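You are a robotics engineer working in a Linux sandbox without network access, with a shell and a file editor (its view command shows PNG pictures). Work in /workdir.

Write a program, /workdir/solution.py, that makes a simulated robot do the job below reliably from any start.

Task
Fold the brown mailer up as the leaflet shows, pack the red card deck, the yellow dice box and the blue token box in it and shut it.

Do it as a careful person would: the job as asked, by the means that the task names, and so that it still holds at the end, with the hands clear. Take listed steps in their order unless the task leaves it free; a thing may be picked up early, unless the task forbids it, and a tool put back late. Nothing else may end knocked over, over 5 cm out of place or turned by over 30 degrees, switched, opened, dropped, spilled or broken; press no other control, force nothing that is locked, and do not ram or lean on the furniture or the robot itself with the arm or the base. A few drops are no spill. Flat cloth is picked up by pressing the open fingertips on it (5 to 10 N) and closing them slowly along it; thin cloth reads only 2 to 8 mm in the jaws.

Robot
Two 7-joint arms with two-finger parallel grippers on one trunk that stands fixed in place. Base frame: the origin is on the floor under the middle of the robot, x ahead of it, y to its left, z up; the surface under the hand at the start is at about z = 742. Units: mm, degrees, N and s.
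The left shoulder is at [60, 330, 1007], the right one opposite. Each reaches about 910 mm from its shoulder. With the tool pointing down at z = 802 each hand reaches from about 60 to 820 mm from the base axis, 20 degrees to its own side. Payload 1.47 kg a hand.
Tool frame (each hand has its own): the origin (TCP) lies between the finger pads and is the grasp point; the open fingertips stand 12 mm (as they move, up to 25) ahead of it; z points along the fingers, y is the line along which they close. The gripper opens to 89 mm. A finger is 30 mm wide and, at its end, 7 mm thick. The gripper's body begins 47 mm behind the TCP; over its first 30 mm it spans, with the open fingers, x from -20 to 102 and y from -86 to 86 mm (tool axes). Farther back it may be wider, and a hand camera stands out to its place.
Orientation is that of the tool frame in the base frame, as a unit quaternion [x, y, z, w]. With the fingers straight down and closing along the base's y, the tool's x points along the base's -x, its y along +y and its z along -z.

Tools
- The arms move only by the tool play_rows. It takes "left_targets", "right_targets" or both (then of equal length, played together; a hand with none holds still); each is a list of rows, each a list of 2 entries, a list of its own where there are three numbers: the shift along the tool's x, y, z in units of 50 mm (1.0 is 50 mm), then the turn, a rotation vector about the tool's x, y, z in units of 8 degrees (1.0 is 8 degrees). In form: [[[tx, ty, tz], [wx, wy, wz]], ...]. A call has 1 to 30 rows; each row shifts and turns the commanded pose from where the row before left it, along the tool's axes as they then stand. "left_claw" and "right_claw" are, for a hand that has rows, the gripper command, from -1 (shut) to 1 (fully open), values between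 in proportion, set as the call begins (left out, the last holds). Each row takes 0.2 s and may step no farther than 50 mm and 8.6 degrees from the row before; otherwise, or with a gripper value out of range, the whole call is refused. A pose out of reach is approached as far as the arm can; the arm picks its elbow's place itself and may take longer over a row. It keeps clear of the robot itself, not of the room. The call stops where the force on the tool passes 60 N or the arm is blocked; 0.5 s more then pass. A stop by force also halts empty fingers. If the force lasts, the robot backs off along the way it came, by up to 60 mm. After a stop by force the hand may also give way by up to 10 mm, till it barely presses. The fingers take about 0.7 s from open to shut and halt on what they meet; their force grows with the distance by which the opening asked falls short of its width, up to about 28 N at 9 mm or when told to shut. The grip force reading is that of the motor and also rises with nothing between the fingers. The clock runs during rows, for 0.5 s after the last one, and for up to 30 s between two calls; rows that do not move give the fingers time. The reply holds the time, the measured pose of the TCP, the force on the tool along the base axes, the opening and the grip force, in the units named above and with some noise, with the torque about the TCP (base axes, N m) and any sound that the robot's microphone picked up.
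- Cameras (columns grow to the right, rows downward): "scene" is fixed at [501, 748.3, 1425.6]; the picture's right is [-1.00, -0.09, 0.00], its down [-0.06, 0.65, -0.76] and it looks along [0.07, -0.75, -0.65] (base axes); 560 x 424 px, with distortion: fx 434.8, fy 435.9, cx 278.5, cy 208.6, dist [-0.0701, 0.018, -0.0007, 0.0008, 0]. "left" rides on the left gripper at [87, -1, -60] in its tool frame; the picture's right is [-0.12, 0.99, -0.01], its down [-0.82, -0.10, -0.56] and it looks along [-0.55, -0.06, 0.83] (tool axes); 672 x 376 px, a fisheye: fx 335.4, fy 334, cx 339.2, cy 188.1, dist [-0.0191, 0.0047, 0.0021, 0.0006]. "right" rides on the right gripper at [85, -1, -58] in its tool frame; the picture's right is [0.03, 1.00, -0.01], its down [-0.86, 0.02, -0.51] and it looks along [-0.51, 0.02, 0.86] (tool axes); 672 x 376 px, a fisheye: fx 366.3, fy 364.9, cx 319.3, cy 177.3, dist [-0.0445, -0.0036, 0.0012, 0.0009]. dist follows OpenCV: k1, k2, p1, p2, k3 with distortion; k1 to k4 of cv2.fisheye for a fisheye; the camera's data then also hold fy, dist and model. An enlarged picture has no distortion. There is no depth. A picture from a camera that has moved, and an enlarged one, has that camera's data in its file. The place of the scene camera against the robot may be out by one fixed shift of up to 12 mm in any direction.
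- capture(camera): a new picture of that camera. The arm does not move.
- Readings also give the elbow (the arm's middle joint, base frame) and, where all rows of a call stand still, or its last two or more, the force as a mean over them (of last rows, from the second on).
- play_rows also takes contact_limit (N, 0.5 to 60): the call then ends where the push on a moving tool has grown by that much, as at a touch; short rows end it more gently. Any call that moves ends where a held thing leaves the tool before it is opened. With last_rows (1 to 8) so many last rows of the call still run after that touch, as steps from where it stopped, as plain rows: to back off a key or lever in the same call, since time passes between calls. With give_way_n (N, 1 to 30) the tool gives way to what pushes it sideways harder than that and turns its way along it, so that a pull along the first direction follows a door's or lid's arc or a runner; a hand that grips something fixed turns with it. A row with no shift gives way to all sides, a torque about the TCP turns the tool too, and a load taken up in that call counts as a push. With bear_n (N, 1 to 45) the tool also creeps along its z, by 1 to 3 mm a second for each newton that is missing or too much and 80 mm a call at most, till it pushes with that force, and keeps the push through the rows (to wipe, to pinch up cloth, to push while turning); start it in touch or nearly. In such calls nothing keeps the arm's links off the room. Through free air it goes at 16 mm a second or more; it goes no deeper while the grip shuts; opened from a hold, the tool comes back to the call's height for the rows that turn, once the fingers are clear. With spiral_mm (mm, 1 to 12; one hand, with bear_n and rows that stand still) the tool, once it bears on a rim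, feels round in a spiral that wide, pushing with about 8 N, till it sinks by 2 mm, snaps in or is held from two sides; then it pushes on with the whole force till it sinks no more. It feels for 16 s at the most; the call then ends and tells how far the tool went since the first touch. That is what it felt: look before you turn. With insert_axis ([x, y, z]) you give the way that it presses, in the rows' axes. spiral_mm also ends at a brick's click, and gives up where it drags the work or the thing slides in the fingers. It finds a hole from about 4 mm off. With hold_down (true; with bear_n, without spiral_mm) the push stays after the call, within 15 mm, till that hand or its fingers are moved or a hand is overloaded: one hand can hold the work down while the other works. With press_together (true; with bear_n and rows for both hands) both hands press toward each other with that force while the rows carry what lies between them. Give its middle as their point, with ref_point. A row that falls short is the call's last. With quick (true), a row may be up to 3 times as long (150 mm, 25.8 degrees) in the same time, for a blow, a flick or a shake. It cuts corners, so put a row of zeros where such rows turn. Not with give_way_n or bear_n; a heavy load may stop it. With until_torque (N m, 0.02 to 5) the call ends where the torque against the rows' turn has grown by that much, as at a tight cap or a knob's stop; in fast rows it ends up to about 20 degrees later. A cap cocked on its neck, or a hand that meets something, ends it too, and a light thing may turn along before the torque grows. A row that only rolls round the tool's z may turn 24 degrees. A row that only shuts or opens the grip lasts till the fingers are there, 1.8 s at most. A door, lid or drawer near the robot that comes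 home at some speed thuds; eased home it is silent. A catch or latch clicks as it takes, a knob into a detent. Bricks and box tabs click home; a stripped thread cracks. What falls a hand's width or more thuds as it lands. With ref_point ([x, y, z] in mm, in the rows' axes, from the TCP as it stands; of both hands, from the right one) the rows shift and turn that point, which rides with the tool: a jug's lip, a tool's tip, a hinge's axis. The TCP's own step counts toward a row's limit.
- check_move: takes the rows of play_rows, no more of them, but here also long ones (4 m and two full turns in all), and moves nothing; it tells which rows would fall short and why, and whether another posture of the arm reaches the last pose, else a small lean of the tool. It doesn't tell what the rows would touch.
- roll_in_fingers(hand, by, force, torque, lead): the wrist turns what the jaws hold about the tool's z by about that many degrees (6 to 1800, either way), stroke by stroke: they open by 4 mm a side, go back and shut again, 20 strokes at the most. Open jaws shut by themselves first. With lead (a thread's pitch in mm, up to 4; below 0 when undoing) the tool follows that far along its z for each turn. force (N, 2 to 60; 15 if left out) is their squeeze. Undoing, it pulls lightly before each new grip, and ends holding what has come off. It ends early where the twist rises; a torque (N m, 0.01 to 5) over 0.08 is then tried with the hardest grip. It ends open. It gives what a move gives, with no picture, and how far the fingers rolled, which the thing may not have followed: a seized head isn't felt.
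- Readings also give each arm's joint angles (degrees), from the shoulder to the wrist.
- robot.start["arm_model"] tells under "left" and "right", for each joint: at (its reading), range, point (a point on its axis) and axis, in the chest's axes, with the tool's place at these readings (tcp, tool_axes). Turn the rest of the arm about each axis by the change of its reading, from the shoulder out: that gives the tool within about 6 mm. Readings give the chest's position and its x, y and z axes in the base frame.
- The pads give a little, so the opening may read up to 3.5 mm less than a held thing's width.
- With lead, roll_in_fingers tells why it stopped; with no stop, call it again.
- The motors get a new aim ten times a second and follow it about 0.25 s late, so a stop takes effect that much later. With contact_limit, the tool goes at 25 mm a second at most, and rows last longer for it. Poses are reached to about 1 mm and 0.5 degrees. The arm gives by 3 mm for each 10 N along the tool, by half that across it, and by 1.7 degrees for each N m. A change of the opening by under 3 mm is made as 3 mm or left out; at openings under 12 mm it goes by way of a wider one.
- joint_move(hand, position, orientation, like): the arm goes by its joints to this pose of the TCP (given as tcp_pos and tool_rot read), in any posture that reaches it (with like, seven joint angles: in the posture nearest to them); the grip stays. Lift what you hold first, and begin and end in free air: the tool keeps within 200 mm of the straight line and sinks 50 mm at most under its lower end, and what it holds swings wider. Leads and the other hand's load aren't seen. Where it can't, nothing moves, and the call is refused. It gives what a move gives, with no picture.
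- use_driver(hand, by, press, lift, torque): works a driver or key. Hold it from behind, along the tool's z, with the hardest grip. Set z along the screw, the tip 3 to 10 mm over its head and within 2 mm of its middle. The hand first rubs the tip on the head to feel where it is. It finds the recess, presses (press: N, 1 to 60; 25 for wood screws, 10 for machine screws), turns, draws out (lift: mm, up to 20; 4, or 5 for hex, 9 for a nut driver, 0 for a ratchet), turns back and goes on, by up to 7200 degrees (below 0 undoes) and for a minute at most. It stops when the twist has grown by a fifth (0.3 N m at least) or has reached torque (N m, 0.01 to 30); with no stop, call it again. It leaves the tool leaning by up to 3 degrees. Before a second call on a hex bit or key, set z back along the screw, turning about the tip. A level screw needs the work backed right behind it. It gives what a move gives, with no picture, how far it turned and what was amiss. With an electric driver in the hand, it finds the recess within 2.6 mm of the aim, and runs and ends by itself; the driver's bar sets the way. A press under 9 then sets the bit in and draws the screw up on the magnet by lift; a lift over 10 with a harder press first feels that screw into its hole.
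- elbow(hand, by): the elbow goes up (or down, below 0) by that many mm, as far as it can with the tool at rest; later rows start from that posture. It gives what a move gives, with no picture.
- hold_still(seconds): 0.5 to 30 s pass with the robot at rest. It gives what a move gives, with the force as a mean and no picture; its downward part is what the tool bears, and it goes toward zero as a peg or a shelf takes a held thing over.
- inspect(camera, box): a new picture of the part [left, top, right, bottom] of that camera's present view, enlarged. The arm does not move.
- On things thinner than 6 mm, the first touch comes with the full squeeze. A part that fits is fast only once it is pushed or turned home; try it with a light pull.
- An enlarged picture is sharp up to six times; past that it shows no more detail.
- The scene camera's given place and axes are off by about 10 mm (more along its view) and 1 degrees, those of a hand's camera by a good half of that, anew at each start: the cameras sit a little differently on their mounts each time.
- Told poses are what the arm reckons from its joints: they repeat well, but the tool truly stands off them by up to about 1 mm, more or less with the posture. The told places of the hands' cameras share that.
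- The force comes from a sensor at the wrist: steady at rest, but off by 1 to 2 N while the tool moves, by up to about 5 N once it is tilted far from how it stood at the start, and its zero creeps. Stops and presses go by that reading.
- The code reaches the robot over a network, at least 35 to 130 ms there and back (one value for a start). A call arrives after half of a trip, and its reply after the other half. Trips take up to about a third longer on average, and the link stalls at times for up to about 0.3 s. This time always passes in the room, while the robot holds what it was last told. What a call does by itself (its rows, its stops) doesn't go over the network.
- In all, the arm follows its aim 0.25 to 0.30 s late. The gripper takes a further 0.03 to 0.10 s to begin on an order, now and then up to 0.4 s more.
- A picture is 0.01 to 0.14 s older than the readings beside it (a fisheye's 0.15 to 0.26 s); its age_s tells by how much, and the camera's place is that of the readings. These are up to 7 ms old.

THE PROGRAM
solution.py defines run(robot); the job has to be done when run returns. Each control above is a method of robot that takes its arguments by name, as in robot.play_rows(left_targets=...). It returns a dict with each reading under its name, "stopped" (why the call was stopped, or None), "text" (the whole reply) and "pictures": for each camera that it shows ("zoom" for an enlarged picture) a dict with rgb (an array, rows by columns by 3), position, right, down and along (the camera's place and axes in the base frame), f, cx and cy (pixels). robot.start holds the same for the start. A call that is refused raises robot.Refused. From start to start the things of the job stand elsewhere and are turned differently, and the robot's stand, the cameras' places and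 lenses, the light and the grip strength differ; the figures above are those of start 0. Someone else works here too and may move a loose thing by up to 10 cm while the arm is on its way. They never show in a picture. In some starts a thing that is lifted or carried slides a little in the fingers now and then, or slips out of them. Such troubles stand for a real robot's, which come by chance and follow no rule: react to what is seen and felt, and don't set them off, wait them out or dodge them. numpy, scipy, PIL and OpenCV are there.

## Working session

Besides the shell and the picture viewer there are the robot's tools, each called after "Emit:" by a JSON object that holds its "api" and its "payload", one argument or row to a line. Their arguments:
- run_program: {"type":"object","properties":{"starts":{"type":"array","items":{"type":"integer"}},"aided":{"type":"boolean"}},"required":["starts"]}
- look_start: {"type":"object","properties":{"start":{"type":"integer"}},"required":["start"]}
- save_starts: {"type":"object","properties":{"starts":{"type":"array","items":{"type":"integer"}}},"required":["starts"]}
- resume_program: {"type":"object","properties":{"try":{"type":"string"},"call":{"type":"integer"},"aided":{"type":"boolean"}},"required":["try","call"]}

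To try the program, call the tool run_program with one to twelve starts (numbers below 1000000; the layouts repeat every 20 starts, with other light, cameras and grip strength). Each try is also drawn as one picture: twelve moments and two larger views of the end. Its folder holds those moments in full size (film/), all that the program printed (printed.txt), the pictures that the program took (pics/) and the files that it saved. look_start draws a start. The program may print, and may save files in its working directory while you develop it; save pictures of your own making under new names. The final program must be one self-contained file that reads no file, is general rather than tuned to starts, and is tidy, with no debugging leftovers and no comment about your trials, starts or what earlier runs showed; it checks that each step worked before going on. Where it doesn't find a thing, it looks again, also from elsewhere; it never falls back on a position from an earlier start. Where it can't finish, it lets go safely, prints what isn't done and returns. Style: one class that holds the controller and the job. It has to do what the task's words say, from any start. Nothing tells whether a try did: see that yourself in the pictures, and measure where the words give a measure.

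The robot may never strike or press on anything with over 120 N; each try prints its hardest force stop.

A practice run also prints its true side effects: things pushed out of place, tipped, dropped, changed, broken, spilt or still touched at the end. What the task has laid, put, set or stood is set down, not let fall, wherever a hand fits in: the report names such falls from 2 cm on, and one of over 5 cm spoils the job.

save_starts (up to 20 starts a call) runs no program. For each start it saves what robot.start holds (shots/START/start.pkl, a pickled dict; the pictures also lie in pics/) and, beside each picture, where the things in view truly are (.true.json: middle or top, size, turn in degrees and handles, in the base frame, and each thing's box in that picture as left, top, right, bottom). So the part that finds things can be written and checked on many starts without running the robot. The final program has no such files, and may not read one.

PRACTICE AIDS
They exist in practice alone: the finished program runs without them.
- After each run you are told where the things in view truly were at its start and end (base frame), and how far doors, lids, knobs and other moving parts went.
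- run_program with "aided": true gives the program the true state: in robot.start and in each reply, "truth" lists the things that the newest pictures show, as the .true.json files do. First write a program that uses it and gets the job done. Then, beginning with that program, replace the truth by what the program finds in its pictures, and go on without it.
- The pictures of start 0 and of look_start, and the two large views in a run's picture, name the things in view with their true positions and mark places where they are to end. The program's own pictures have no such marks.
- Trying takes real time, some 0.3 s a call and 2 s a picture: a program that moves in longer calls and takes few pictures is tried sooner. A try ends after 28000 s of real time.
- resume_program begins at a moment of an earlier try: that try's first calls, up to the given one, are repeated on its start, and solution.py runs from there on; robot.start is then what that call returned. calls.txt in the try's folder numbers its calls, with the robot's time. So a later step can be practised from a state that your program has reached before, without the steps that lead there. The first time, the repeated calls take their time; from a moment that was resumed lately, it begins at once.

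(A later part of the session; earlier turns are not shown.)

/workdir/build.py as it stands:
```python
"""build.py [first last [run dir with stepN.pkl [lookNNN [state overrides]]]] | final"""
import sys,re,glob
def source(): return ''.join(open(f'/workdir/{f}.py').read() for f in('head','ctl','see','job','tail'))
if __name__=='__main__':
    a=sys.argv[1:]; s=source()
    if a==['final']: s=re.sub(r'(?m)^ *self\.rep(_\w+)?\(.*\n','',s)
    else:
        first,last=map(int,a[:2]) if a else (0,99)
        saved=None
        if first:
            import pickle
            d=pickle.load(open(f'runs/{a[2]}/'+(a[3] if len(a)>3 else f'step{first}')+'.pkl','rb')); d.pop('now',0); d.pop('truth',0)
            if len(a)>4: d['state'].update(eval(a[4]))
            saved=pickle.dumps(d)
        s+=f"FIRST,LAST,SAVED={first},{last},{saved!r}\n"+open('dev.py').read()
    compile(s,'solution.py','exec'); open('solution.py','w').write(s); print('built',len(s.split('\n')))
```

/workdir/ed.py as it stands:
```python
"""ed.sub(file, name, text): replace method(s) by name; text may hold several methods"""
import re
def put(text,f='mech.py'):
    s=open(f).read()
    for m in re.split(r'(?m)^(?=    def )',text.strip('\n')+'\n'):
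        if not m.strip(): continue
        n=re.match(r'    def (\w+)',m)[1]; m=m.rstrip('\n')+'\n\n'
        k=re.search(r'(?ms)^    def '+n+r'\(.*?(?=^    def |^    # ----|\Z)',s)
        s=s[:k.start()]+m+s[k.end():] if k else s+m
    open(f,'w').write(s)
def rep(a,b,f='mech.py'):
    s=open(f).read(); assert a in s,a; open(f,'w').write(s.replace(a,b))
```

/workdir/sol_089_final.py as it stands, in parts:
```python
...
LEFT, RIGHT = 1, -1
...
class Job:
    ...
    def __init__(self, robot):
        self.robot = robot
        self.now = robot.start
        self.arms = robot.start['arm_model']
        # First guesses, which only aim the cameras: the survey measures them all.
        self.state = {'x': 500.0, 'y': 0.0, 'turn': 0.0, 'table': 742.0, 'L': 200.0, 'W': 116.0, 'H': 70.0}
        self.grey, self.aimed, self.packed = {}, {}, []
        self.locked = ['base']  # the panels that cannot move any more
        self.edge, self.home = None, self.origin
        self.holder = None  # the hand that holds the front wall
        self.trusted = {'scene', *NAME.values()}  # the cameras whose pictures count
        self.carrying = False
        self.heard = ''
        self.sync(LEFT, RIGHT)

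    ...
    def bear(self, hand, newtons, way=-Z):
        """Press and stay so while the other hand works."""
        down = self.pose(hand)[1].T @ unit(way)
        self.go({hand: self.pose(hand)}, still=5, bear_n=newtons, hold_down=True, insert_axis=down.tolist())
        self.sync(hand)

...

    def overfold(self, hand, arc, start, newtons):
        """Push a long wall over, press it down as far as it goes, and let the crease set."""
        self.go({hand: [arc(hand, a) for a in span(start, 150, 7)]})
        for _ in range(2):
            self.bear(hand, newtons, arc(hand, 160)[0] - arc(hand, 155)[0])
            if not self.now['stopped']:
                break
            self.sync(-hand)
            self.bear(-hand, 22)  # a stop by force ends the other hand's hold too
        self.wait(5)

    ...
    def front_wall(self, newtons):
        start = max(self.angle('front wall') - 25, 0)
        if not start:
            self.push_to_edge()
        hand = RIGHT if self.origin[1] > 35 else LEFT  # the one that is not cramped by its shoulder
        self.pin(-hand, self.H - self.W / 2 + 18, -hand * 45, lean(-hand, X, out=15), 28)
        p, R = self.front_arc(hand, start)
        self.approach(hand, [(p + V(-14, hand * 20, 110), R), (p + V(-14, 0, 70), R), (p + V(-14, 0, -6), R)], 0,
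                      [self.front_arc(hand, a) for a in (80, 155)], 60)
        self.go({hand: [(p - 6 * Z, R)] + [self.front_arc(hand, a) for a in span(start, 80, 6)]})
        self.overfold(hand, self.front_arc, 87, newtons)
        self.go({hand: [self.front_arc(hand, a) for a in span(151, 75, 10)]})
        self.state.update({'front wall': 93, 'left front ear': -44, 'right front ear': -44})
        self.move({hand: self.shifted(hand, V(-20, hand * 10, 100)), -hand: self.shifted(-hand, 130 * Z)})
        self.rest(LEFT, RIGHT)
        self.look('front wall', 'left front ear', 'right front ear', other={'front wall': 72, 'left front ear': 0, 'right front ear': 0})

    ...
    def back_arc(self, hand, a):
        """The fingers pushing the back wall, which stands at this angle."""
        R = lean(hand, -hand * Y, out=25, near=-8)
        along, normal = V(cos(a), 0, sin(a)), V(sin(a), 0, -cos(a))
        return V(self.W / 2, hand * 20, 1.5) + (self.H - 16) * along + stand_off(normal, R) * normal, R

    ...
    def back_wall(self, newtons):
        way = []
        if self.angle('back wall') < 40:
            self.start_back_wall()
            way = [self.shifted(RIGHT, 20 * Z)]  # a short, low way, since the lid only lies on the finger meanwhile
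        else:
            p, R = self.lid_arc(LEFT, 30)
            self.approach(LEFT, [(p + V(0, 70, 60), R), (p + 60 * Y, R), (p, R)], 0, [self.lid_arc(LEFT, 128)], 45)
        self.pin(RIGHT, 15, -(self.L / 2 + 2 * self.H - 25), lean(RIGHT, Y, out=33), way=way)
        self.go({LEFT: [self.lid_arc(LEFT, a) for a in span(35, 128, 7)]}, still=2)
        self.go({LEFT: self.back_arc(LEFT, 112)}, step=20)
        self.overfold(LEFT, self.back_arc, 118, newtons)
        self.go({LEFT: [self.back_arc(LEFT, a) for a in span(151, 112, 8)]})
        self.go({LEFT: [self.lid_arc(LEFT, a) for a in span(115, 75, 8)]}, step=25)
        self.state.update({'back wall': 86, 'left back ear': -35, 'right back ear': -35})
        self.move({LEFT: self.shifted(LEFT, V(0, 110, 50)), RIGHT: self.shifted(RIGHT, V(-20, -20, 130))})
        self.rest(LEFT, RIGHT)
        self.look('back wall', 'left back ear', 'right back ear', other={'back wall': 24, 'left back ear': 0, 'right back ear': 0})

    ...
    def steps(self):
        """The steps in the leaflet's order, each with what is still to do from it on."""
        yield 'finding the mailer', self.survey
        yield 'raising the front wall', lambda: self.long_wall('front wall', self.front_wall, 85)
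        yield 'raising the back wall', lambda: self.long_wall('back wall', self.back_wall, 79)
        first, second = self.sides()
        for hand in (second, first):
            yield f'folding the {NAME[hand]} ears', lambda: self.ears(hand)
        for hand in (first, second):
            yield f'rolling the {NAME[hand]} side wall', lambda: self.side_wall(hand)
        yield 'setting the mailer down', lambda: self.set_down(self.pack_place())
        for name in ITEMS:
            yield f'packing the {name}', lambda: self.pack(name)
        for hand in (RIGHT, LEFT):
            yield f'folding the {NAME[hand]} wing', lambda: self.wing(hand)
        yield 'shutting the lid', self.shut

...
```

```bash
cd /workdir && d=$(ls -d runs/092*); echo $d; cut -c1-230 $d/log.txt | head -60
```

```text
runs/092_start106
[0 148s] start [ 0.  0. -1.] l:[-23.1  42.4  37.2] f[-6.1  2.2  5.8] o0 r:[ 29.  -27.7   2.1] f[-0.8 -0.7 27. ] o0 FW=139 LFE=-8 RFE=-8 M=[ 5.1 16.9  1.6] 1 t0
[1 150s] bear l:[-15.5  42.7  26.2] f[-4.4  5.1 20.4] o0 r:[ 29.  -27.7   2.2] f[-0.7 -0.5 27.1] o0 FW=155 LFE=-54 RFE=-54 M=[ 5.1 16.9  1.6] 1 t0
[2 153s] hold l:[-13.8  42.5  20.8] f[ 0.9  4.2 28. ] o0 r:[ 29.  -27.7   2.2] f[-1.2 -0.5 29. ] o0 FW=162 LFE=-79 RFE=-79 M=[ 5.1 16.9  1.6] 1 t0
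[3 155s] start [-0.1  0.1 -1. ] l:[-26.7  43.1  20.6] f[ 0.3 -0.4  5.9] o0 r:[ 29.  -27.7   2.2] f[-1.9 -0.8 29.9] o0 FW=156 LFE=-65 RFE=-65 M=[ 5.1 16.9  1.6] 1 t0
[4 157s] bear l:[-25.5  43.   17.6] f[ 2.   1.5 23.8] o0 r:[ 29.  -27.7   2.2] f[-1.3 -0.5 29. ] o0 FW=161 LFE=-78 RFE=-78 M=[ 5.1 16.9  1.6] 1 t0
[5 160s] hold l:[-25.6  43.   17.6] f[ 3.2  2.1 32.4] o0 r:[ 29.  -27.7   2.2] f[-1.1 -0.5 28.9] o0 FW=161 LFE=-78 RFE=-78 M=[ 5.1 16.9  1.6] 1 t0
[6 162s] start [ 0.1  0.1 -1. ] l:[-28.6  43.7  19.3] f[-0.6 -2.7  6.2] o0 r:[ 29.  -27.7   2.2] f[-1.5 -0.6 29.5] o0 FW=157 LFE=-68 RFE=-68 M=[ 5.1 16.9  1.6] 1 t0
[7 163s] bear l:[-27.5  43.6  16.3] f[-5.6  3.9 25.2] o0 r:[ 29.  -27.7   2.2] f[-0.9 -0.4 28.6] o0 FW=161 LFE=-78 RFE=-78 M=[ 5.1 16.9  1.6] 1 t0
[8 167s] hold l:[-27.5  43.6  16.3] f[-7.4  6.1 32.4] o0 r:[ 29.1 -27.8   2.2] f[-0.7 -0.4 28.4] o0 FW=161 LFE=-78 RFE=-78 M=[ 5.1 16.9  1.6] 1 t0
[9 168s] start [ 0.4  0.  -1. ] l:[-26.8  43.8  18.9] f[-6.6 -0.5  4.3] o0 r:[ 29.9 -27.7   2.2] f[-0.4 -0.2 28.7] o0 FW=158 LFE=-71 RFE=-71 M=[ 6.3 16.1  1.6] 1 t0
[10 170s] bear l:[-22.1  43.5  16.7] f[-13.8   7.2  22.8] o0 r:[ 31.6 -28.7   2.1] f[ 1.7 -1.1 27.2] o0 FW=161 LFE=-79 RFE=-79 M=[ 9.4 15.9  1.6] -0 t0
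[11 174s] hold l:[-21.9  43.4  16.7] f[-15.7   9.1  28.1] o0 r:[ 31.7 -28.8   2.2] f[ 1.6 -2.6 27.6] o0 FW=161 LFE=-79 RFE=-79 M=[ 9.4 15.9  1.6] -0 t0
[12 175s] start [ 0.4  0.  -1. ] l:[-19.4  44.6  22.1] f[-4.5  0.4  2.7] o0 r:[ 31.7 -28.7   2.1] f[ 0.9 -2.8 28.7] o0 FW=155 LFE=-64 RFE=-64 M=[ 9.4 15.9  1.6] -0 t0
[13 177s] bear l:[-15.8  44.1  18. ] f[-13.2   8.3  20.7] o0 r:[ 32.5 -29.6   2.2] f[ 2.6 -3.2 27.4] o0 FW=162 LFE=-79 RFE=-79 M=[10.6 15.2  1.6] -1 t0
[14 180s] hold l:[-15.6  44.   18. ] f[-16.   10.5  28.2] o0 r:[ 32.6 -29.6   2.1] f[ 2.6 -4.7 29.5] o0 FW=162 LFE=-79 RFE=-79 M=[10.6 15.2  1.6] -1 t0
[15 182s] start [ 0.4  0.  -1. ] l:[-17.4  44.   22.9] f[-2.  -0.5  3. ] o0 r:[ 32.6 -29.6   2.1] f[ 2.3 -4.2 28.2] o0 FW=154 LFE=-61 RFE=-61 M=[11.6 15.5  1.6] -1 t0
[16 184s] bear l:[-14.4  43.5  17.9] f[-12.4   8.7  20.8] o0 r:[ 32.9 -30.2   2.2] f[ 3.5 -4.2 27.1] o0 FW=162 LFE=-79 RFE=-79 M=[11.9 14.5  1.6] -1 t0
[17 187s] hold l:[-14.4  43.4  17.9] f[-15.8  12.   28.7] o0 r:[ 33.  -30.2   2.2] f[ 4.2 -4.3 28.4] o0 FW=162 LFE=-79 RFE=-79 M=[11.9 14.5  1.6] -1 t0
[18 189s] start [ 0.4  0.  -1. ] l:[-16.6  43.9  23.6] f[-0.6  0.6  3.3] o0 r:[ 33.  -30.2   2.2] f[ 3.8 -4.1 27.7] o0 FW=153 LFE=-59 RFE=-59 M=[11.9 14.5  1.6] -1 t0
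[19 190s] bear l:[-14.   43.5  18. ] f[-11.2  10.   21.4] o0 r:[ 33.  -30.3   2.2] f[ 4.4 -4.  27.2] o0 FW=162 LFE=-79 RFE=-79 M=[11.9 14.5  1.6] -1 t0
[20 194s] hold l:[-14.   43.4  18. ] f[-15.   13.   28.2] o0 r:[ 33.  -30.3   2.2] f[ 4.2 -4.4 28.5] o0 FW=162 LFE=-79 RFE=-79 M=[11.9 14.5  1.6] -1 t0
[21 195s] start [ 0.4  0.  -1. ] l:[-17.3  43.3  23.7] f[0.  0.3 3.4] o0 r:[ 33.2 -30.3   2.2] f[ 3.8 -4.1 27.5] o0 FW=153 LFE=-58 RFE=-58 M=[11.9 14.5  1.6] -1 t0
[22 197s] bear l:[-14.6  43.3  17.7] f[-10.6   9.5  21.3] o0 r:[ 33.2 -30.4   2.2] f[ 4.4 -4.  27.1] o0 FW=162 LFE=-79 RFE=-79 M=[11.9 14.5  1.6] -1 t0
[23 201s] hold l:[-14.5  43.2  17.7] f[-15.2  13.1  29. ] o0 r:[ 33.2 -30.4   2.2] f[ 4.2 -4.4 28.4] o0 FW=162 LFE=-79 RFE=-79 M=[11.9 14.5  1.6] -1 t0
[24 202s] start [ 0.4  0.  -1. ] l:[-18.5  42.4  23.5] f[-0.3  1.   3.1] o0 r:[ 33.1 -30.4   2.2] f[ 3.8 -4.1 27.8] o0 FW=152 LFE=-57 RFE=-57 M=[11.9 14.5  1.6] -1 t0
[25 204s] bear l:[-15.6  42.1  17.6] f[-10.9   9.5  20.7] o0 r:[ 33.2 -30.5   2.2] f[ 4.4 -4.  27.1] o0 FW=162 LFE=-79 RFE=-79 M=[12.8 14.8  1.6] -1 t0
[26 208s] hold l:[-15.6  42.1  17.6] f[-15.5  13.1  29.2] o0 r:[ 33.2 -30.5   2.2] f[ 4.2 -4.4 28.4] o0 FW=162 LFE=-79 RFE=-79 M=[12.8 14.8  1.6] -1 t0
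```

```bash
cd /workdir && python3 - <<'E'
from ed import *
rep('''    def overfold(self, hand, arc, start, newtons):
        """Push a long wall over, press it down as far as it goes, and let the crease set."""''',
'''    def overfold(self, hand, arc, start, newtons, way):
        """Push a long wall over, press it this way as far as it goes, and let the crease set."""''','job.py')
rep("self.bear(hand, newtons, arc(hand, 160)[0] - arc(hand, 155)[0])","self.bear(hand, newtons, way)",'job.py')
rep("self.overfold(hand, self.front_arc, 87, newtons)","self.overfold(hand, self.front_arc, 87, newtons, -Z)  # straight down, so that the blank does not slide",'job.py')
rep("self.overfold(LEFT, self.back_arc, 118, newtons)","self.overfold(LEFT, self.back_arc, 118, newtons, self.back_arc(LEFT, 160)[0] - self.back_arc(LEFT, 155)[0])",'job.py')
rep('''"""The steps in the leaflet's order, each with what is still to do from it on."""''','''"""The steps in the leaflet's order, each with its name."""''','tail.py')
rep("        self.edge, self.home = None, self.origin\n","        self.scene, self.edge, self.home = None, None, self.origin\n",'head.py')
E
python3 build.py final && diff sol_089_final.py solution.py
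```

```text
built 1569
983,984c983,984
<     def overfold(self, hand, arc, start, newtons):
<         """Push a long wall over, press it down as far as it goes, and let the crease set."""
---
>     def overfold(self, hand, arc, start, newtons, way):
>         """Push a long wall over, press it this way as far as it goes, and let the crease set."""
987c987
<             self.bear(hand, newtons, arc(hand, 160)[0] - arc(hand, 155)[0])
---
>             self.bear(hand, newtons, way)
1014c1014
<         self.overfold(hand, self.front_arc, 87, newtons)
---
>         self.overfold(hand, self.front_arc, 87, newtons, -Z)  # straight down, so that the blank does not slide
1065c1065
<         self.overfold(LEFT, self.back_arc, 118, newtons)
---
>         self.overfold(LEFT, self.back_arc, 118, newtons, self.back_arc(LEFT, 160)[0] - self.back_arc(LEFT, 155)[0])
1518c1518
<         """The steps in the leaflet's order, each with what is still to do from it on."""
---
>         """The steps in the leaflet's order, each with its name."""Traceback (most recent call last):
  File "<stdin>", line 10, in <module>
  File "/workdir/ed.py", line 12, in rep
    s=open(f).read(); assert a in s,a; open(f,'w').write(s.replace(a,b))
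                             ^^^^^^
AssertionError:         self.edge, self.home = None, self.origin
```

```bash
cd /workdir && grep -n "self.edge, self.home" head.py ctl.py && python3 - <<'E'
from ed import *
rep("        self.edge, self.home = None, self.origin\n","        self.scene, self.edge, self.home = None, None, self.origin\n",'ctl.py')
E
python3 build.py final && diff sol_089_final.py solution.py | grep -c '^>'
```

```text
ctl.py:12:        self.edge, self.home = None, self.origin
built 1569
7
```

Emit:
{"api": "run_program", "payload": {
  "starts": [112,113,114,115,116,117,118,119,120,121,123,126],
  "aided": false
}}

```text
start 112: the program ran to its end; ended at 753 s after 507 calls; force stops 0; side effects: none; picture: runs/093_start112/film.png
truly, at the start (base frame, mm): brown mailer middle [555.0, -46.0, 748.0], turned -107.0 degrees; red card deck middle [728.0, -399.0, 754.0], turned -27.0 degrees; brown mailer inside top [558.0, -47.0, 749.0], turned -107.0 degrees; yellow dice box middle [525.0, 363.0, 754.0], turned -9.0 degrees; blue token box middle [638.0, -293.0, 754.0], turned -155.0 degrees; brown mailer left front ear middle [505.0, 96.0, 748.0], turned to -0.0 degrees (shut 90.0, open 0.0); brown mailer front wall middle [469.0, -20.0, 748.0], turned to 0.0 degrees (shut 90.0, open 0.0); brown mailer left outer wall middle [594.0, 83.0, 748.0], turned to -0.0 degrees (shut 90.0, open 0.0); brown mailer left wall top middle [604.0, 119.0, 748.0], turned to 0.0 degrees (shut 90.0, open 0.0); brown mailer left inner wall middle [615.0, 154.0, 748.0], turned to 0.0 degrees (shut 90.0, open 0.0); brown mailer left back ear middle [674.0, 45.0, 748.0], turned to 0.0 degrees (shut 90.0, open 0.0); brown mailer right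 front ear middle [435.0, -137.0, 748.0], turned to -0.0 degrees (shut 90.0, open 0.0); energy drink can middle [664.0, -595.0, 807.0], turned -138.0 degrees; brown mailer back wall middle [640.0, -72.0, 748.0], turned to -0.0 degrees (shut 90.0, open 0.0); brown mailer right outer wall middle [516.0, -175.0, 748.0], turned to -0.0 degrees (shut 90.0, open 0.0); brown mailer left lid wing middle [757.0, 12.0, 748.0], turned to 0.0 degrees (shut 90.0, open 0.0)
truly, at the end (base frame, mm): brown mailer right wall top middle [487.0, -149.0, 816.0], turned to 89.7 degrees (shut 90.0, open 0.0); brown mailer left wall top middle [482.0, 46.0, 816.0], turned to 86.7 degrees (shut 90.0, open 0.0); brown mailer right lid wing middle [487.0, -139.0, 791.0], turned to 94.8 degrees (shut 90.0, open 0.0); brown mailer left lid wing middle [483.0, 36.0, 791.0], turned to 93.9 degrees (shut 90.0, open 0.0); brown mailer right outer wall middle [487.0, -152.0, 782.0], turned to 89.6 degrees (shut 90.0, open 0.0); brown mailer left outer wall middle [482.0, 49.0, 782.0], turned to 89.6 degrees (shut 90.0, open 0.0); brown mailer right inner wall middle [487.0, -145.0, 783.0], turned to 89.7 degrees (shut 90.0, open 0.0); brown mailer left inner wall middle [482.0, 42.0, 783.0], turned to 92.6 degrees (shut 90.0, open 0.0); brown mailer lid middle [485.0, -52.0, 816.0], turned to 88.9 degrees (shut 90.0, open 0.0); brown mailer tuck flap middle [432.0, -53.0, 785.0], turned to 90.7 degrees (shut 90.0, open 0.0); brown mailer front wall middle [429.0, -53.0, 782.0], turned to 89.3 degrees (shut 90.0, open 0.0); brown mailer back wall middle [539.0, -50.0, 782.0], turned to 91.1 degrees (shut 90.0, open 0.0)
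truly, parts that move: brown mailer left front ear turns from 90 (shut) to 0 (open) degrees: -0 at the start, -78.9 to 156.2 on the way, 89.5 at the end; brown mailer front wall turns from 90 (shut) to 0 (open) degrees: 0 at the start, 0 to 161.5 on the way, 89.3 at the end; brown mailer left outer wall turns from 90 (shut) to 0 (open) degrees: -0 at the start, -0 to 90.4 on the way, 89.6 at the end; brown mailer left wall top turns from 90 (shut) to 0 (open) degrees: 0 at the start, 0 to 98.4 on the way, 86.7 at the end; brown mailer left inner wall turns from 90 (shut) to 0 (open) degrees: 0 at the start, -0.1 to 109.6 on the way, 92.6 at the end; brown mailer left back ear turns from 90 (shut) to 0 (open) degrees: 0 at the start, -53 to 147.8 on the way, 90.1 at the end; brown mailer right front ear turns from 90 (shut) to 0 (open) degrees: -0 at the start, -78.9 to 156.2 on the way, 89.5 at the end; brown mailer back wall turns from 90 (shut) to 0 (open) degrees: -0 at the start, -0 to 155.9 on the way, 91.1 at the end
Done: the mailer is folded, packed and shut.

start 113: the program ran to its end; ended at 810 s after 563 calls; force stops 0; side effects: none; picture: runs/093_start113/film.png
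truly, at the start (base frame, mm): brown mailer middle [457.0, 5.0, 735.0], turned -78.0 degrees; red card deck middle [532.0, -316.0, 742.0], turned 134.0 degrees; brown mailer inside top [461.0, 6.0, 737.0], turned -78.0 degrees; yellow dice box middle [571.0, 452.0, 742.0], turned 62.0 degrees; blue token box middle [725.0, -213.0, 742.0], turned 17.0 degrees; brown mailer left outer wall middle [427.0, 143.0, 735.0], turned to -0.0 degrees (shut 90.0, open 0.0); brown mailer left wall top middle [420.0, 179.0, 735.0], turned to 0.0 degrees (shut 90.0, open 0.0); brown mailer left back ear middle [517.0, 151.0, 735.0], turned to 0.0 degrees (shut 90.0, open 0.0); brown mailer left inner wall middle [412.0, 214.0, 735.0], turned to 0.0 degrees (shut 90.0, open 0.0); brown mailer left front ear middle [342.0, 113.0, 735.0], turned to -0.0 degrees (shut 90.0, open 0.0); brown mailer back wall middle [546.0, 24.0, 735.0], turned to -0.0 degrees (shut 90.0, open 0.0); brown mailer left lid wing middle [608.0, 161.0, 735.0], turned to 0.0 degrees (shut 90.0, open 0.0); brown mailer front wall middle [369.0, -14.0, 735.0], turned to -0.0 degrees (shut 90.0, open 0.0); brown mailer right front ear middle [397.0, -141.0, 735.0], turned to -0.0 degrees (shut 90.0, open 0.0); brown mailer right inner wall middle [502.0, -205.0, 735.0], turned to 0.0 degrees (shut 90.0, open 0.0); brown mailer right wall top middle [494.0, -170.0, 735.0], turned to 0.0 degrees (shut 90.0, open 0.0)
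truly, at the end (base frame, mm): brown mailer right wall top middle [482.0, -105.0, 802.0], turned to 86.1 degrees (shut 90.0, open 0.0); brown mailer left wall top middle [477.0, 105.0, 802.0], turned to 86.7 degrees (shut 90.0, open 0.0); brown mailer right lid wing middle [482.0, -95.0, 777.0], turned to 93.9 degrees (shut 90.0, open 0.0); brown mailer left lid wing middle [478.0, 95.0, 777.0], turned to 93.8 degrees (shut 90.0, open 0.0); brown mailer right outer wall middle [482.0, -108.0, 769.0], turned to 89.6 degrees (shut 90.0, open 0.0); brown mailer right inner wall middle [482.0, -101.0, 769.0], turned to 93.3 degrees (shut 90.0, open 0.0); brown mailer left outer wall middle [477.0, 108.0, 769.0], turned to 89.6 degrees (shut 90.0, open 0.0); brown mailer left inner wall middle [477.0, 101.0, 769.0], turned to 92.7 degrees (shut 90.0, open 0.0); brown mailer lid middle [480.0, 0.0, 802.0], turned to 89.0 degrees (shut 90.0, open 0.0); brown mailer tuck flap middle [424.0, -1.0, 772.0], turned to 90.6 degrees (shut 90.0, open 0.0); brown mailer front wall middle [421.0, -1.0, 768.0], turned to 89.2 degrees (shut 90.0, open 0.0); brown mailer back wall middle [536.0, 1.0, 769.0], turned to 91.1 degrees (shut 90.0, open 0.0)
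truly, parts that move: brown mailer left outer wall turns from 90 (shut) to 0 (open) degrees: -0 at the start, -0 to 90.4 on the way, 89.6 at the end; brown mailer left wall top turns from 90 (shut) to 0 (open) degrees: 0 at the start, 0 to 98.2 on the way, 86.7 at the end; brown mailer left back ear turns from 90 (shut) to 0 (open) degrees: 0 at the start, -77.1 to 149.3 on the way, 89.5 at the end; brown mailer left inner wall turns from 90 (shut) to 0 (open) degrees: 0 at the start, 0 to 109.6 on the way, 92.7 at the end; brown mailer left front ear turns from 90 (shut) to 0 (open) degrees: -0 at the start, -78.9 to 155.3 on the way, 89.5 at the end; brown mailer back wall turns from 90 (shut) to 0 (open) degrees: -0 at the start, -0 to 162 on the way, 91.1 at the end; brown mailer left lid wing turns from 90 (shut) to 0 (open) degrees: 0 at the start, -5.2 to 160.5 on the way, 93.8 at the end; brown mailer front wall turns from 90 (shut) to 0 (open) degrees: -0 at the start, -0 to 161.5 on the way, 89.2 at the end
Done: the mailer is folded, packed and shut.

start 114: the program ran to its end; ended at 748 s after 486 calls; force stops 0; side effects: none; picture: runs/093_start114/film.png
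truly, at the start (base frame, mm): brown mailer middle [512.0, 91.0, 736.0], turned -64.0 degrees; red card deck middle [676.0, 393.0, 743.0], turned -78.0 degrees; brown mailer inside top [516.0, 93.0, 738.0], turned -64.0 degrees; yellow dice box middle [473.0, -287.0, 742.0], turned 3.0 degrees; blue token box middle [684.0, -297.0, 743.0], turned -49.0 degrees; brown mailer right front ear middle [485.0, -54.0, 736.0], turned to -0.0 degrees (shut 90.0, open 0.0); brown mailer right wall top middle [589.0, -65.0, 736.0], turned to 0.0 degrees (shut 90.0, open 0.0); brown mailer right outer wall middle [572.0, -29.0, 736.0], turned to -0.0 degrees (shut 90.0, open 0.0); brown mailer right inner wall middle [607.0, -100.0, 736.0], turned to 0.0 degrees (shut 90.0, open 0.0); brown mailer front wall middle [432.0, 51.0, 736.0], turned to -0.0 degrees (shut 90.0, open 0.0); brown mailer left outer wall middle [453.0, 211.0, 736.0], turned to -0.0 degrees (shut 90.0, open 0.0); brown mailer left wall top middle [436.0, 247.0, 736.0], turned to 0.0 degrees (shut 90.0, open 0.0); brown mailer left front ear middle [380.0, 158.0, 736.0], turned to -0.0 degrees (shut 90.0, open 0.0); brown mailer left inner wall middle [418.0, 282.0, 736.0], turned to 0.0 degrees (shut 90.0, open 0.0); brown mailer left back ear middle [540.0, 237.0, 736.0], turned to 0.0 degrees (shut 90.0, open 0.0); brown mailer right back ear middle [645.0, 24.0, 736.0], turned to 0.0 degrees (shut 90.0, open 0.0)
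truly, at the end (base frame, mm): brown mailer right wall top middle [487.0, -76.0, 810.0], turned to 80.4 degrees (shut 90.0, open 0.0); brown mailer left wall top middle [484.0, 113.0, 809.0], turned to 83.2 degrees (shut 90.0, open 0.0); brown mailer right lid wing middle [488.0, -66.0, 782.0], turned to 94.3 degrees (shut 90.0, open 0.0); brown mailer left lid wing middle [485.0, 103.0, 782.0], turned to 93.8 degrees (shut 90.0, open 0.0); brown mailer right outer wall middle [487.0, -80.0, 773.0], turned to 89.7 degrees (shut 90.0, open 0.0); brown mailer left outer wall middle [484.0, 116.0, 773.0], turned to 89.7 degrees (shut 90.0, open 0.0); brown mailer right inner wall middle [487.0, -73.0, 774.0], turned to 98.9 degrees (shut 90.0, open 0.0); brown mailer left inner wall middle [484.0, 109.0, 774.0], turned to 96.2 degrees (shut 90.0, open 0.0); brown mailer lid middle [486.0, 18.0, 809.0], turned to 88.9 degrees (shut 90.0, open 0.0); brown mailer tuck flap middle [434.0, 17.0, 776.0], turned to 90.8 degrees (shut 90.0, open 0.0); brown mailer front wall middle [431.0, 17.0, 772.0], turned to 89.3 degrees (shut 90.0, open 0.0); brown mailer back wall middle [539.0, 19.0, 773.0], turned to 91.0 degrees (shut 90.0, open 0.0)
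truly, parts that move: brown mailer right front ear turns from 90 (shut) to 0 (open) degrees: -0 at the start, -78.9 to 156.6 on the way, 89.5 at the end; brown mailer right wall top turns from 90 (shut) to 0 (open) degrees: 0 at the start, -0.1 to 98.5 on the way, 80.4 at the end; brown mailer right outer wall turns from 90 (shut) to 0 (open) degrees: -0 at the start, -0 to 90.3 on the way, 89.7 at the end; brown mailer right inner wall turns from 90 (shut) to 0 (open) degrees: 0 at the start, 0 to 101 on the way, 98.9 at the end; brown mailer front wall turns from 90 (shut) to 0 (open) degrees: -0 at the start, -0 to 161.8 on the way, 89.3 at the end; brown mailer left outer wall turns from 90 (shut) to 0 (open) degrees: -0 at the start, -0 to 90.3 on the way, 89.7 at the end; brown mailer left wall top turns from 90 (shut) to 0 (open) degrees: 0 at the start, 0 to 97.9 on the way, 83.2 at the end; brown mailer left front ear turns from 90 (shut) to 0 (open) degrees: -0 at the start, -78.9 to 154.4 on the way, 89.5 at the end
Done: the mailer is folded, packed and shut.

start 115: the program ran to its end; ended at 791 s after 546 calls; force stops 0; side effects: none; picture: runs/093_start115/film.png
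truly, at the start (base frame, mm): brown mailer middle [533.0, -137.0, 743.0], turned -48.0 degrees; red card deck middle [657.0, -430.0, 750.0], turned 123.0 degrees; brown mailer inside top [536.0, -135.0, 745.0], turned -48.0 degrees; yellow dice box middle [475.0, -411.0, 750.0], turned 25.0 degrees; blue token box middle [766.0, 222.0, 750.0], turned -180.0 degrees; brown mailer left wall top middle [427.0, -18.0, 743.0], turned to 0.0 degrees (shut 90.0, open 0.0); brown mailer left outer wall middle [451.0, -45.0, 743.0], turned to -0.0 degrees (shut 90.0, open 0.0); brown mailer left inner wall middle [403.0, 8.0, 743.0], turned to 0.0 degrees (shut 90.0, open 0.0); brown mailer left back ear middle [524.0, 8.0, 743.0], turned to 0.0 degrees (shut 90.0, open 0.0); brown mailer right front ear middle [542.0, -282.0, 743.0], turned to -0.0 degrees (shut 90.0, open 0.0); brown mailer left front ear middle [390.0, -112.0, 743.0], turned to -0.0 degrees (shut 90.0, open 0.0); brown mailer left lid wing middle [599.0, 60.0, 743.0], turned to 0.0 degrees (shut 90.0, open 0.0); brown mailer back wall middle [601.0, -76.0, 743.0], turned to -0.0 degrees (shut 90.0, open 0.0); brown mailer front wall middle [465.0, -198.0, 743.0], turned to 0.0 degrees (shut 90.0, open 0.0); brown mailer lid middle [668.0, -17.0, 743.0], turned to -0.0 degrees (shut 90.0, open 0.0); brown mailer right wall top middle [639.0, -257.0, 743.0], turned to 0.0 degrees (shut 90.0, open 0.0)
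truly, at the end (base frame, mm): brown mailer right wall top middle [486.0, -165.0, 809.0], turned to 80.5 degrees (shut 90.0, open 0.0); brown mailer left wall top middle [480.0, 11.0, 808.0], turned to 89.2 degrees (shut 90.0, open 0.0); brown mailer right lid wing middle [487.0, -155.0, 784.0], turned to 95.3 degrees (shut 90.0, open 0.0); brown mailer right outer wall middle [486.0, -169.0, 776.0], turned to 89.6 degrees (shut 90.0, open 0.0); brown mailer right inner wall middle [486.0, -161.0, 777.0], turned to 98.7 degrees (shut 90.0, open 0.0); brown mailer left lid wing middle [481.0, 0.0, 784.0], turned to 95.9 degrees (shut 90.0, open 0.0); brown mailer left outer wall middle [480.0, 14.0, 776.0], turned to 89.6 degrees (shut 90.0, open 0.0); brown mailer left inner wall middle [480.0, 7.0, 776.0], turned to 90.1 degrees (shut 90.0, open 0.0); brown mailer lid middle [483.0, -77.0, 808.0], turned to 89.3 degrees (shut 90.0, open 0.0); brown mailer tuck flap middle [427.0, -79.0, 778.0], turned to 90.3 degrees (shut 90.0, open 0.0); brown mailer front wall middle [424.0, -79.0, 775.0], turned to 89.2 degrees (shut 90.0, open 0.0); brown mailer back wall middle [541.0, -75.0, 776.0], turned to 91.1 degrees (shut 90.0, open 0.0)
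truly, parts that move: brown mailer left wall top turns from 90 (shut) to 0 (open) degrees: 0 at the start, 0 to 98.4 on the way, 89.2 at the end; brown mailer left outer wall turns from 90 (shut) to 0 (open) degrees: -0 at the start, -0 to 90.4 on the way, 89.6 at the end; brown mailer left inner wall turns from 90 (shut) to 0 (open) degrees: 0 at the start, 0 to 109.5 on the way, 90.1 at the end; brown mailer left back ear turns from 90 (shut) to 0 (open) degrees: 0 at the start, -27 to 146.6 on the way, 89.5 at the end; brown mailer right front ear turns from 90 (shut) to 0 (open) degrees: -0 at the start, -78.9 to 154 on the way, 89.5 at the end; brown mailer left front ear turns from 90 (shut) to 0 (open) degrees: -0 at the start, -78.9 to 155.4 on the way, 89.5 at the end; brown mailer left lid wing turns from 90 (shut) to 0 (open) degrees: 0 at the start, -4.7 to 163.9 on the way, 95.9 at the end; brown mailer back wall turns from 90 (shut) to 0 (open) degrees: -0 at the start, -0 to 148.9 on the way, 91.1 at the end
Done: the mailer is folded, packed and shut.

start 116: the program ran to its end; ended at 761 s after 519 calls; force stops 0; side effects: none; picture: runs/093_start116/film.png
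truly, at the start (base frame, mm): brown mailer middle [499.0, -126.0, 736.0], turned -89.0 degrees; red card deck middle [664.0, 124.0, 743.0], turned 80.0 degrees; brown mailer inside top [503.0, -126.0, 738.0], turned -89.0 degrees; yellow dice box middle [532.0, -520.0, 743.0], turned -47.0 degrees; blue token box middle [397.0, -498.0, 743.0], turned 50.0 degrees; brown mailer left wall top middle [496.0, 51.0, 736.0], turned to 0.0 degrees (shut 90.0, open 0.0); brown mailer left outer wall middle [496.0, 10.0, 736.0], turned to -0.0 degrees (shut 90.0, open 0.0); brown mailer left inner wall middle [495.0, 91.0, 736.0], turned to 0.0 degrees (shut 90.0, open 0.0); brown mailer left front ear middle [402.0, -6.0, 736.0], turned to -0.0 degrees (shut 90.0, open 0.0); brown mailer left back ear middle [592.0, -3.0, 736.0], turned to 0.0 degrees (shut 90.0, open 0.0); brown mailer right inner wall middle [503.0, -343.0, 736.0], turned to 0.0 degrees (shut 90.0, open 0.0); brown mailer front wall middle [403.0, -128.0, 736.0], turned to -0.0 degrees (shut 90.0, open 0.0); brown mailer right wall top middle [502.0, -303.0, 736.0], turned to 0.0 degrees (shut 90.0, open 0.0); brown mailer back wall middle [596.0, -124.0, 736.0], turned to -0.0 degrees (shut 90.0, open 0.0); brown mailer right outer wall middle [502.0, -262.0, 736.0], turned to -0.0 degrees (shut 90.0, open 0.0); brown mailer left lid wing middle [688.0, -7.0, 736.0], turned to 0.0 degrees (shut 90.0, open 0.0)
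truly, at the end (base frame, mm): brown mailer right wall top middle [483.0, -170.0, 812.0], turned to 87.0 degrees (shut 90.0, open 0.0); brown mailer left wall top middle [481.0, 20.0, 811.0], turned to 88.2 degrees (shut 90.0, open 0.0); brown mailer right lid wing middle [483.0, -159.0, 783.0], turned to 95.6 degrees (shut 90.0, open 0.0); brown mailer left lid wing middle [481.0, 10.0, 783.0], turned to 93.9 degrees (shut 90.0, open 0.0); brown mailer right outer wall middle [483.0, -174.0, 774.0], turned to 89.6 degrees (shut 90.0, open 0.0); brown mailer right inner wall middle [483.0, -167.0, 775.0], turned to 92.4 degrees (shut 90.0, open 0.0); brown mailer left outer wall middle [480.0, 24.0, 774.0], turned to 89.6 degrees (shut 90.0, open 0.0); brown mailer left inner wall middle [481.0, 17.0, 775.0], turned to 91.2 degrees (shut 90.0, open 0.0); brown mailer lid middle [482.0, -75.0, 811.0], turned to 89.4 degrees (shut 90.0, open 0.0); brown mailer tuck flap middle [425.0, -76.0, 777.0], turned to 90.3 degrees (shut 90.0, open 0.0); brown mailer front wall middle [422.0, -76.0, 774.0], turned to 89.3 degrees (shut 90.0, open 0.0); brown mailer back wall middle [540.0, -74.0, 774.0], turned to 91.0 degrees (shut 90.0, open 0.0)
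truly, parts that move: brown mailer left wall top turns from 90 (shut) to 0 (open) degrees: 0 at the start, 0 to 98.6 on the way, 88.2 at the end; brown mailer left outer wall turns from 90 (shut) to 0 (open) degrees: -0 at the start, -0.2 to 90.4 on the way, 89.6 at the end; brown mailer left inner wall turns from 90 (shut) to 0 (open) degrees: 0 at the start, 0 to 109.1 on the way, 91.2 at the end; brown mailer left front ear turns from 90 (shut) to 0 (open) degrees: -0 at the start, -78.9 to 155 on the way, 89.5 at the end; brown mailer left back ear turns from 90 (shut) to 0 (open) degrees: 0 at the start, -37.8 to 145.4 on the way, 89.5 at the end; brown mailer right inner wall turns from 90 (shut) to 0 (open) degrees: 0 at the start, 0 to 109.2 on the way, 92.4 at the end; brown mailer front wall turns from 90 (shut) to 0 (open) degrees: -0 at the start, -0 to 161.8 on the way, 89.3 at the end; brown mailer right wall top turns from 90 (shut) to 0 (open) degrees: 0 at the start, -0.1 to 98.9 on the way, 87 at the end
Done: the mailer is folded, packed and shut.

start 117: the program ran to its end; ended at 824 s after 561 calls; force stops 0; side effects: none; picture: runs/093_start117/film.png
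truly, at the start (base frame, mm): brown mailer middle [566.0, 239.0, 732.0], turned -90.0 degrees; red card deck middle [739.0, 498.0, 739.0], turned 95.0 degrees; brown mailer inside top [570.0, 239.0, 734.0], turned -90.0 degrees; yellow dice box middle [832.0, 37.0, 739.0], turned -87.0 degrees; blue token box middle [657.0, -134.0, 739.0], turned 168.0 degrees; brown mailer left front ear middle [475.0, 364.0, 732.0], turned to -0.0 degrees (shut 90.0, open 0.0); brown mailer right inner wall middle [567.0, 17.0, 732.0], turned to 0.0 degrees (shut 90.0, open 0.0); brown mailer left wall top middle [566.0, 421.0, 732.0], turned to 0.0 degrees (shut 90.0, open 0.0); brown mailer left outer wall middle [566.0, 380.0, 732.0], turned to -0.0 degrees (shut 90.0, open 0.0); brown mailer left inner wall middle [566.0, 460.0, 732.0], turned to 0.0 degrees (shut 90.0, open 0.0); brown mailer right wall top middle [566.0, 57.0, 732.0], turned to 0.0 degrees (shut 90.0, open 0.0); brown mailer right front ear middle [475.0, 113.0, 732.0], turned to -0.0 degrees (shut 90.0, open 0.0); brown mailer front wall middle [474.0, 238.0, 732.0], turned to -0.0 degrees (shut 90.0, open 0.0); brown mailer right outer wall middle [566.0, 97.0, 732.0], turned to -0.0 degrees (shut 90.0, open 0.0); brown mailer left back ear middle [657.0, 365.0, 732.0], turned to 0.0 degrees (shut 90.0, open 0.0); brown mailer right back ear middle [657.0, 113.0, 732.0], turned to 0.0 degrees (shut 90.0, open 0.0)
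truly, at the end (base frame, mm): brown mailer right wall top middle [564.0, -96.0, 806.0], turned to 85.5 degrees (shut 90.0, open 0.0); brown mailer left wall top middle [565.0, 107.0, 806.0], turned to 88.7 degrees (shut 90.0, open 0.0); brown mailer right lid wing middle [564.0, -85.0, 779.0], turned to 95.3 degrees (shut 90.0, open 0.0); brown mailer left lid wing middle [566.0, 96.0, 779.0], turned to 94.1 degrees (shut 90.0, open 0.0); brown mailer right outer wall middle [564.0, -99.0, 769.0], turned to 89.6 degrees (shut 90.0, open 0.0); brown mailer right inner wall middle [564.0, -92.0, 770.0], turned to 93.9 degrees (shut 90.0, open 0.0); brown mailer left outer wall middle [565.0, 110.0, 769.0], turned to 89.6 degrees (shut 90.0, open 0.0); noodle cup middle [603.0, -327.0, 782.0], turned 160.0 degrees; brown mailer left inner wall middle [565.0, 103.0, 770.0], turned to 90.8 degrees (shut 90.0, open 0.0); brown mailer lid middle [565.0, 5.0, 806.0], turned to 88.9 degrees (shut 90.0, open 0.0); brown mailer tuck flap middle [512.0, 6.0, 773.0], turned to 90.8 degrees (shut 90.0, open 0.0); brown mailer front wall middle [509.0, 6.0, 769.0], turned to 89.3 degrees (shut 90.0, open 0.0); brown mailer back wall middle [619.0, 5.0, 769.0], turned to 91.0 degrees (shut 90.0, open 0.0)
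truly, parts that move: brown mailer left front ear turns from 90 (shut) to 0 (open) degrees: -0 at the start, -78.9 to 153.8 on the way, 89.5 at the end; brown mailer right inner wall turns from 90 (shut) to 0 (open) degrees: 0 at the start, 0 to 109.4 on the way, 93.9 at the end; brown mailer left wall top turns from 90 (shut) to 0 (open) degrees: 0 at the start, 0 to 98 on the way, 88.7 at the end; brown mailer left outer wall turns from 90 (shut) to 0 (open) degrees: -0 at the start, -0 to 90.3 on the way, 89.6 at the end; brown mailer left inner wall turns from 90 (shut) to 0 (open) degrees: 0 at the start, 0 to 109.1 on the way, 90.8 at the end; brown mailer right wall top turns from 90 (shut) to 0 (open) degrees: 0 at the start, -0.1 to 98.4 on the way, 85.5 at the end; brown mailer right front ear turns from 90 (shut) to 0 (open) degrees: -0 at the start, -78.9 to 152.7 on the way, 89.5 at the end; brown mailer front wall turns from 90 (shut) to 0 (open) degrees: -0 at the start, -0 to 161.8 on the way, 89.3 at the end
Done: the mailer is folded, packed and shut.

start 118: the program ran to its end; ended at 748 s after 505 calls; force stops 0; side effects: none; picture: runs/093_start118/film.png
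truly, at the start (base frame, mm): brown mailer middle [564.0, 108.0, 740.0], turned -107.0 degrees; red card deck middle [704.0, 424.0, 746.0], turned -142.0 degrees; brown mailer inside top [568.0, 107.0, 742.0], turned -107.0 degrees; yellow dice box middle [573.0, -216.0, 747.0], turned -112.0 degrees; blue token box middle [714.0, -284.0, 748.0], turned -47.0 degrees; brown mailer right inner wall middle [503.0, -97.0, 740.0], turned to 0.0 degrees (shut 90.0, open 0.0); brown mailer right wall top middle [514.0, -61.0, 740.0], turned to 0.0 degrees (shut 90.0, open 0.0); brown mailer right outer wall middle [525.0, -23.0, 740.0], turned to -0.0 degrees (shut 90.0, open 0.0); brown mailer front wall middle [478.0, 134.0, 740.0], turned to 0.0 degrees (shut 90.0, open 0.0); brown mailer right front ear middle [443.0, 16.0, 740.0], turned to -0.0 degrees (shut 90.0, open 0.0); brown mailer left front ear middle [514.0, 252.0, 740.0], turned to -0.0 degrees (shut 90.0, open 0.0); brown mailer right back ear middle [615.0, -35.0, 740.0], turned to 0.0 degrees (shut 90.0, open 0.0); brown mailer left outer wall middle [604.0, 240.0, 740.0], turned to -0.0 degrees (shut 90.0, open 0.0); brown mailer right lid wing middle [703.0, -55.0, 740.0], turned to 0.0 degrees (shut 90.0, open 0.0); brown mailer left wall top middle [615.0, 277.0, 740.0], turned to 0.0 degrees (shut 90.0, open 0.0); brown mailer left inner wall middle [626.0, 314.0, 740.0], turned to 0.0 degrees (shut 90.0, open 0.0)
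truly, at the end (base frame, mm): brown mailer left wall top middle [517.0, 102.0, 812.0], turned to 85.1 degrees (shut 90.0, open 0.0); brown mailer right wall top middle [525.0, -95.0, 812.0], turned to 85.6 degrees (shut 90.0, open 0.0); brown mailer left lid wing middle [518.0, 92.0, 785.0], turned to 95.3 degrees (shut 90.0, open 0.0); brown mailer right lid wing middle [525.0, -84.0, 785.0], turned to 94.9 degrees (shut 90.0, open 0.0); brown mailer left outer wall middle [517.0, 106.0, 776.0], turned to 89.6 degrees (shut 90.0, open 0.0); brown mailer right outer wall middle [525.0, -98.0, 776.0], turned to 89.6 degrees (shut 90.0, open 0.0); brown mailer left inner wall middle [517.0, 98.0, 777.0], turned to 94.3 degrees (shut 90.0, open 0.0); brown mailer right inner wall middle [525.0, -91.0, 777.0], turned to 93.8 degrees (shut 90.0, open 0.0); brown mailer lid middle [521.0, 4.0, 811.0], turned to 89.1 degrees (shut 90.0, open 0.0); brown mailer tuck flap middle [468.0, 1.0, 779.0], turned to 90.6 degrees (shut 90.0, open 0.0); brown mailer front wall middle [465.0, 1.0, 776.0], turned to 89.3 degrees (shut 90.0, open 0.0); brown mailer back wall middle [576.0, 6.0, 776.0], turned to 91.1 degrees (shut 90.0, open 0.0)
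truly, parts that move: brown mailer right inner wall turns from 90 (shut) to 0 (open) degrees: 0 at the start, 0 to 109 on the way, 93.8 at the end; brown mailer right wall top turns from 90 (shut) to 0 (open) degrees: 0 at the start, -0.1 to 98.4 on the way, 85.6 at the end; brown mailer right outer wall turns from 90 (shut) to 0 (open) degrees: -0 at the start, -0 to 90.4 on the way, 89.6 at the end; brown mailer front wall turns from 90 (shut) to 0 (open) degrees: 0 at the start, 0 to 161.7 on the way, 89.3 at the end; brown mailer right front ear turns from 90 (shut) to 0 (open) degrees: -0 at the start, -78.9 to 153.7 on the way, 89.5 at the end; brown mailer left front ear turns from 90 (shut) to 0 (open) degrees: -0 at the start, -78.9 to 154.2 on the way, 89.5 at the end; brown mailer right back ear turns from 90 (shut) to 0 (open) degrees: 0 at the start, -34.1 to 143.7 on the way, 89.5 at the end; brown mailer left outer wall turns from 90 (shut) to 0 (open) degrees: -0 at the start, -0.5 to 90.3 on the way, 89.6 at the end
Done: the mailer is folded, packed and shut.

start 119: the program ran to its end; ended at 846 s after 548 calls; force stops 0; side effects: none; picture: runs/093_start119/film.png
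truly, at the start (base frame, mm): brown mailer middle [480.0, -239.0, 733.0], turned -85.0 degrees; red card deck middle [524.0, -528.0, 739.0], turned 156.0 degrees; brown mailer inside top [484.0, -238.0, 735.0], turned -85.0 degrees; yellow dice box middle [637.0, 132.0, 739.0], turned -77.0 degrees; blue token box middle [623.0, -437.0, 740.0], turned -178.0 degrees; brown mailer right inner wall middle [497.0, -447.0, 733.0], turned to 0.0 degrees (shut 90.0, open 0.0); brown mailer right wall top middle [494.0, -409.0, 733.0], turned to 0.0 degrees (shut 90.0, open 0.0); brown mailer right outer wall middle [490.0, -369.0, 733.0], turned to 0.0 degrees (shut 90.0, open 0.0); brown mailer right front ear middle [393.0, -365.0, 733.0], turned to -0.0 degrees (shut 90.0, open 0.0); brown mailer right back ear middle [586.0, -349.0, 733.0], turned to 0.0 degrees (shut 90.0, open 0.0); brown mailer left inner wall middle [462.0, -30.0, 733.0], turned to 0.0 degrees (shut 90.0, open 0.0); brown mailer left wall top middle [465.0, -69.0, 733.0], turned to 0.0 degrees (shut 90.0, open 0.0); brown mailer front wall middle [382.0, -247.0, 733.0], turned to 0.0 degrees (shut 90.0, open 0.0); brown mailer right lid wing middle [682.0, -333.0, 733.0], turned to 0.0 degrees (shut 90.0, open 0.0); brown mailer left outer wall middle [469.0, -108.0, 733.0], turned to 0.0 degrees (shut 90.0, open 0.0); brown mailer back wall middle [577.0, -231.0, 733.0], turned to -0.0 degrees (shut 90.0, open 0.0)
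truly, at the end (base frame, mm): brown mailer right wall top middle [512.0, -172.0, 806.0], turned to 89.2 degrees (shut 90.0, open 0.0); brown mailer left wall top middle [506.0, 11.0, 806.0], turned to 84.8 degrees (shut 90.0, open 0.0); brown mailer right lid wing middle [513.0, -161.0, 779.0], turned to 95.2 degrees (shut 90.0, open 0.0); brown mailer left lid wing middle [507.0, 1.0, 779.0], turned to 94.2 degrees (shut 90.0, open 0.0); brown mailer right outer wall middle [512.0, -175.0, 770.0], turned to 89.6 degrees (shut 90.0, open 0.0); brown mailer left outer wall middle [505.0, 14.0, 770.0], turned to 89.6 degrees (shut 90.0, open 0.0); brown mailer right inner wall middle [512.0, -168.0, 770.0], turned to 90.2 degrees (shut 90.0, open 0.0); brown mailer left inner wall middle [506.0, 7.0, 771.0], turned to 94.6 degrees (shut 90.0, open 0.0); brown mailer lid middle [509.0, -80.0, 806.0], turned to 89.2 degrees (shut 90.0, open 0.0); brown mailer tuck flap middle [450.0, -83.0, 773.0], turned to 90.5 degrees (shut 90.0, open 0.0); brown mailer front wall middle [447.0, -83.0, 769.0], turned to 89.5 degrees (shut 90.0, open 0.0); brown mailer back wall middle [570.0, -78.0, 770.0], turned to 90.8 degrees (shut 90.0, open 0.0); energy drink can middle [673.0, 286.0, 793.0], turned 165.0 degrees
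truly, parts that move: brown mailer right inner wall turns from 90 (shut) to 0 (open) degrees: 0 at the start, 0 to 109.5 on the way, 90.2 at the end; brown mailer right wall top turns from 90 (shut) to 0 (open) degrees: 0 at the start, -0.1 to 98.2 on the way, 89.2 at the end; brown mailer right outer wall turns from 90 (shut) to 0 (open) degrees: 0 at the start, 0 to 90.3 on the way, 89.6 at the end; brown mailer right front ear turns from 90 (shut) to 0 (open) degrees: -0 at the start, -78.9 to 155.1 on the way, 89.6 at the end; brown mailer right back ear turns from 90 (shut) to 0 (open) degrees: 0 at the start, -50.1 to 152.7 on the way, 89.6 at the end; brown mailer left inner wall turns from 90 (shut) to 0 (open) degrees: 0 at the start, 0 to 108 on the way, 94.6 at the end; brown mailer left wall top turns from 90 (shut) to 0 (open) degrees: 0 at the start, 0 to 98.3 on the way, 84.8 at the end; brown mailer front wall turns from 90 (shut) to 0 (open) degrees: 0 at the start, 0 to 161.8 on the way, 89.5 at the end
Done: the mailer is folded, packed and shut.

start 120: the program ran to its end; ended at 829 s after 540 calls; force stops 0; side effects: none; picture: runs/093_start120/film.png
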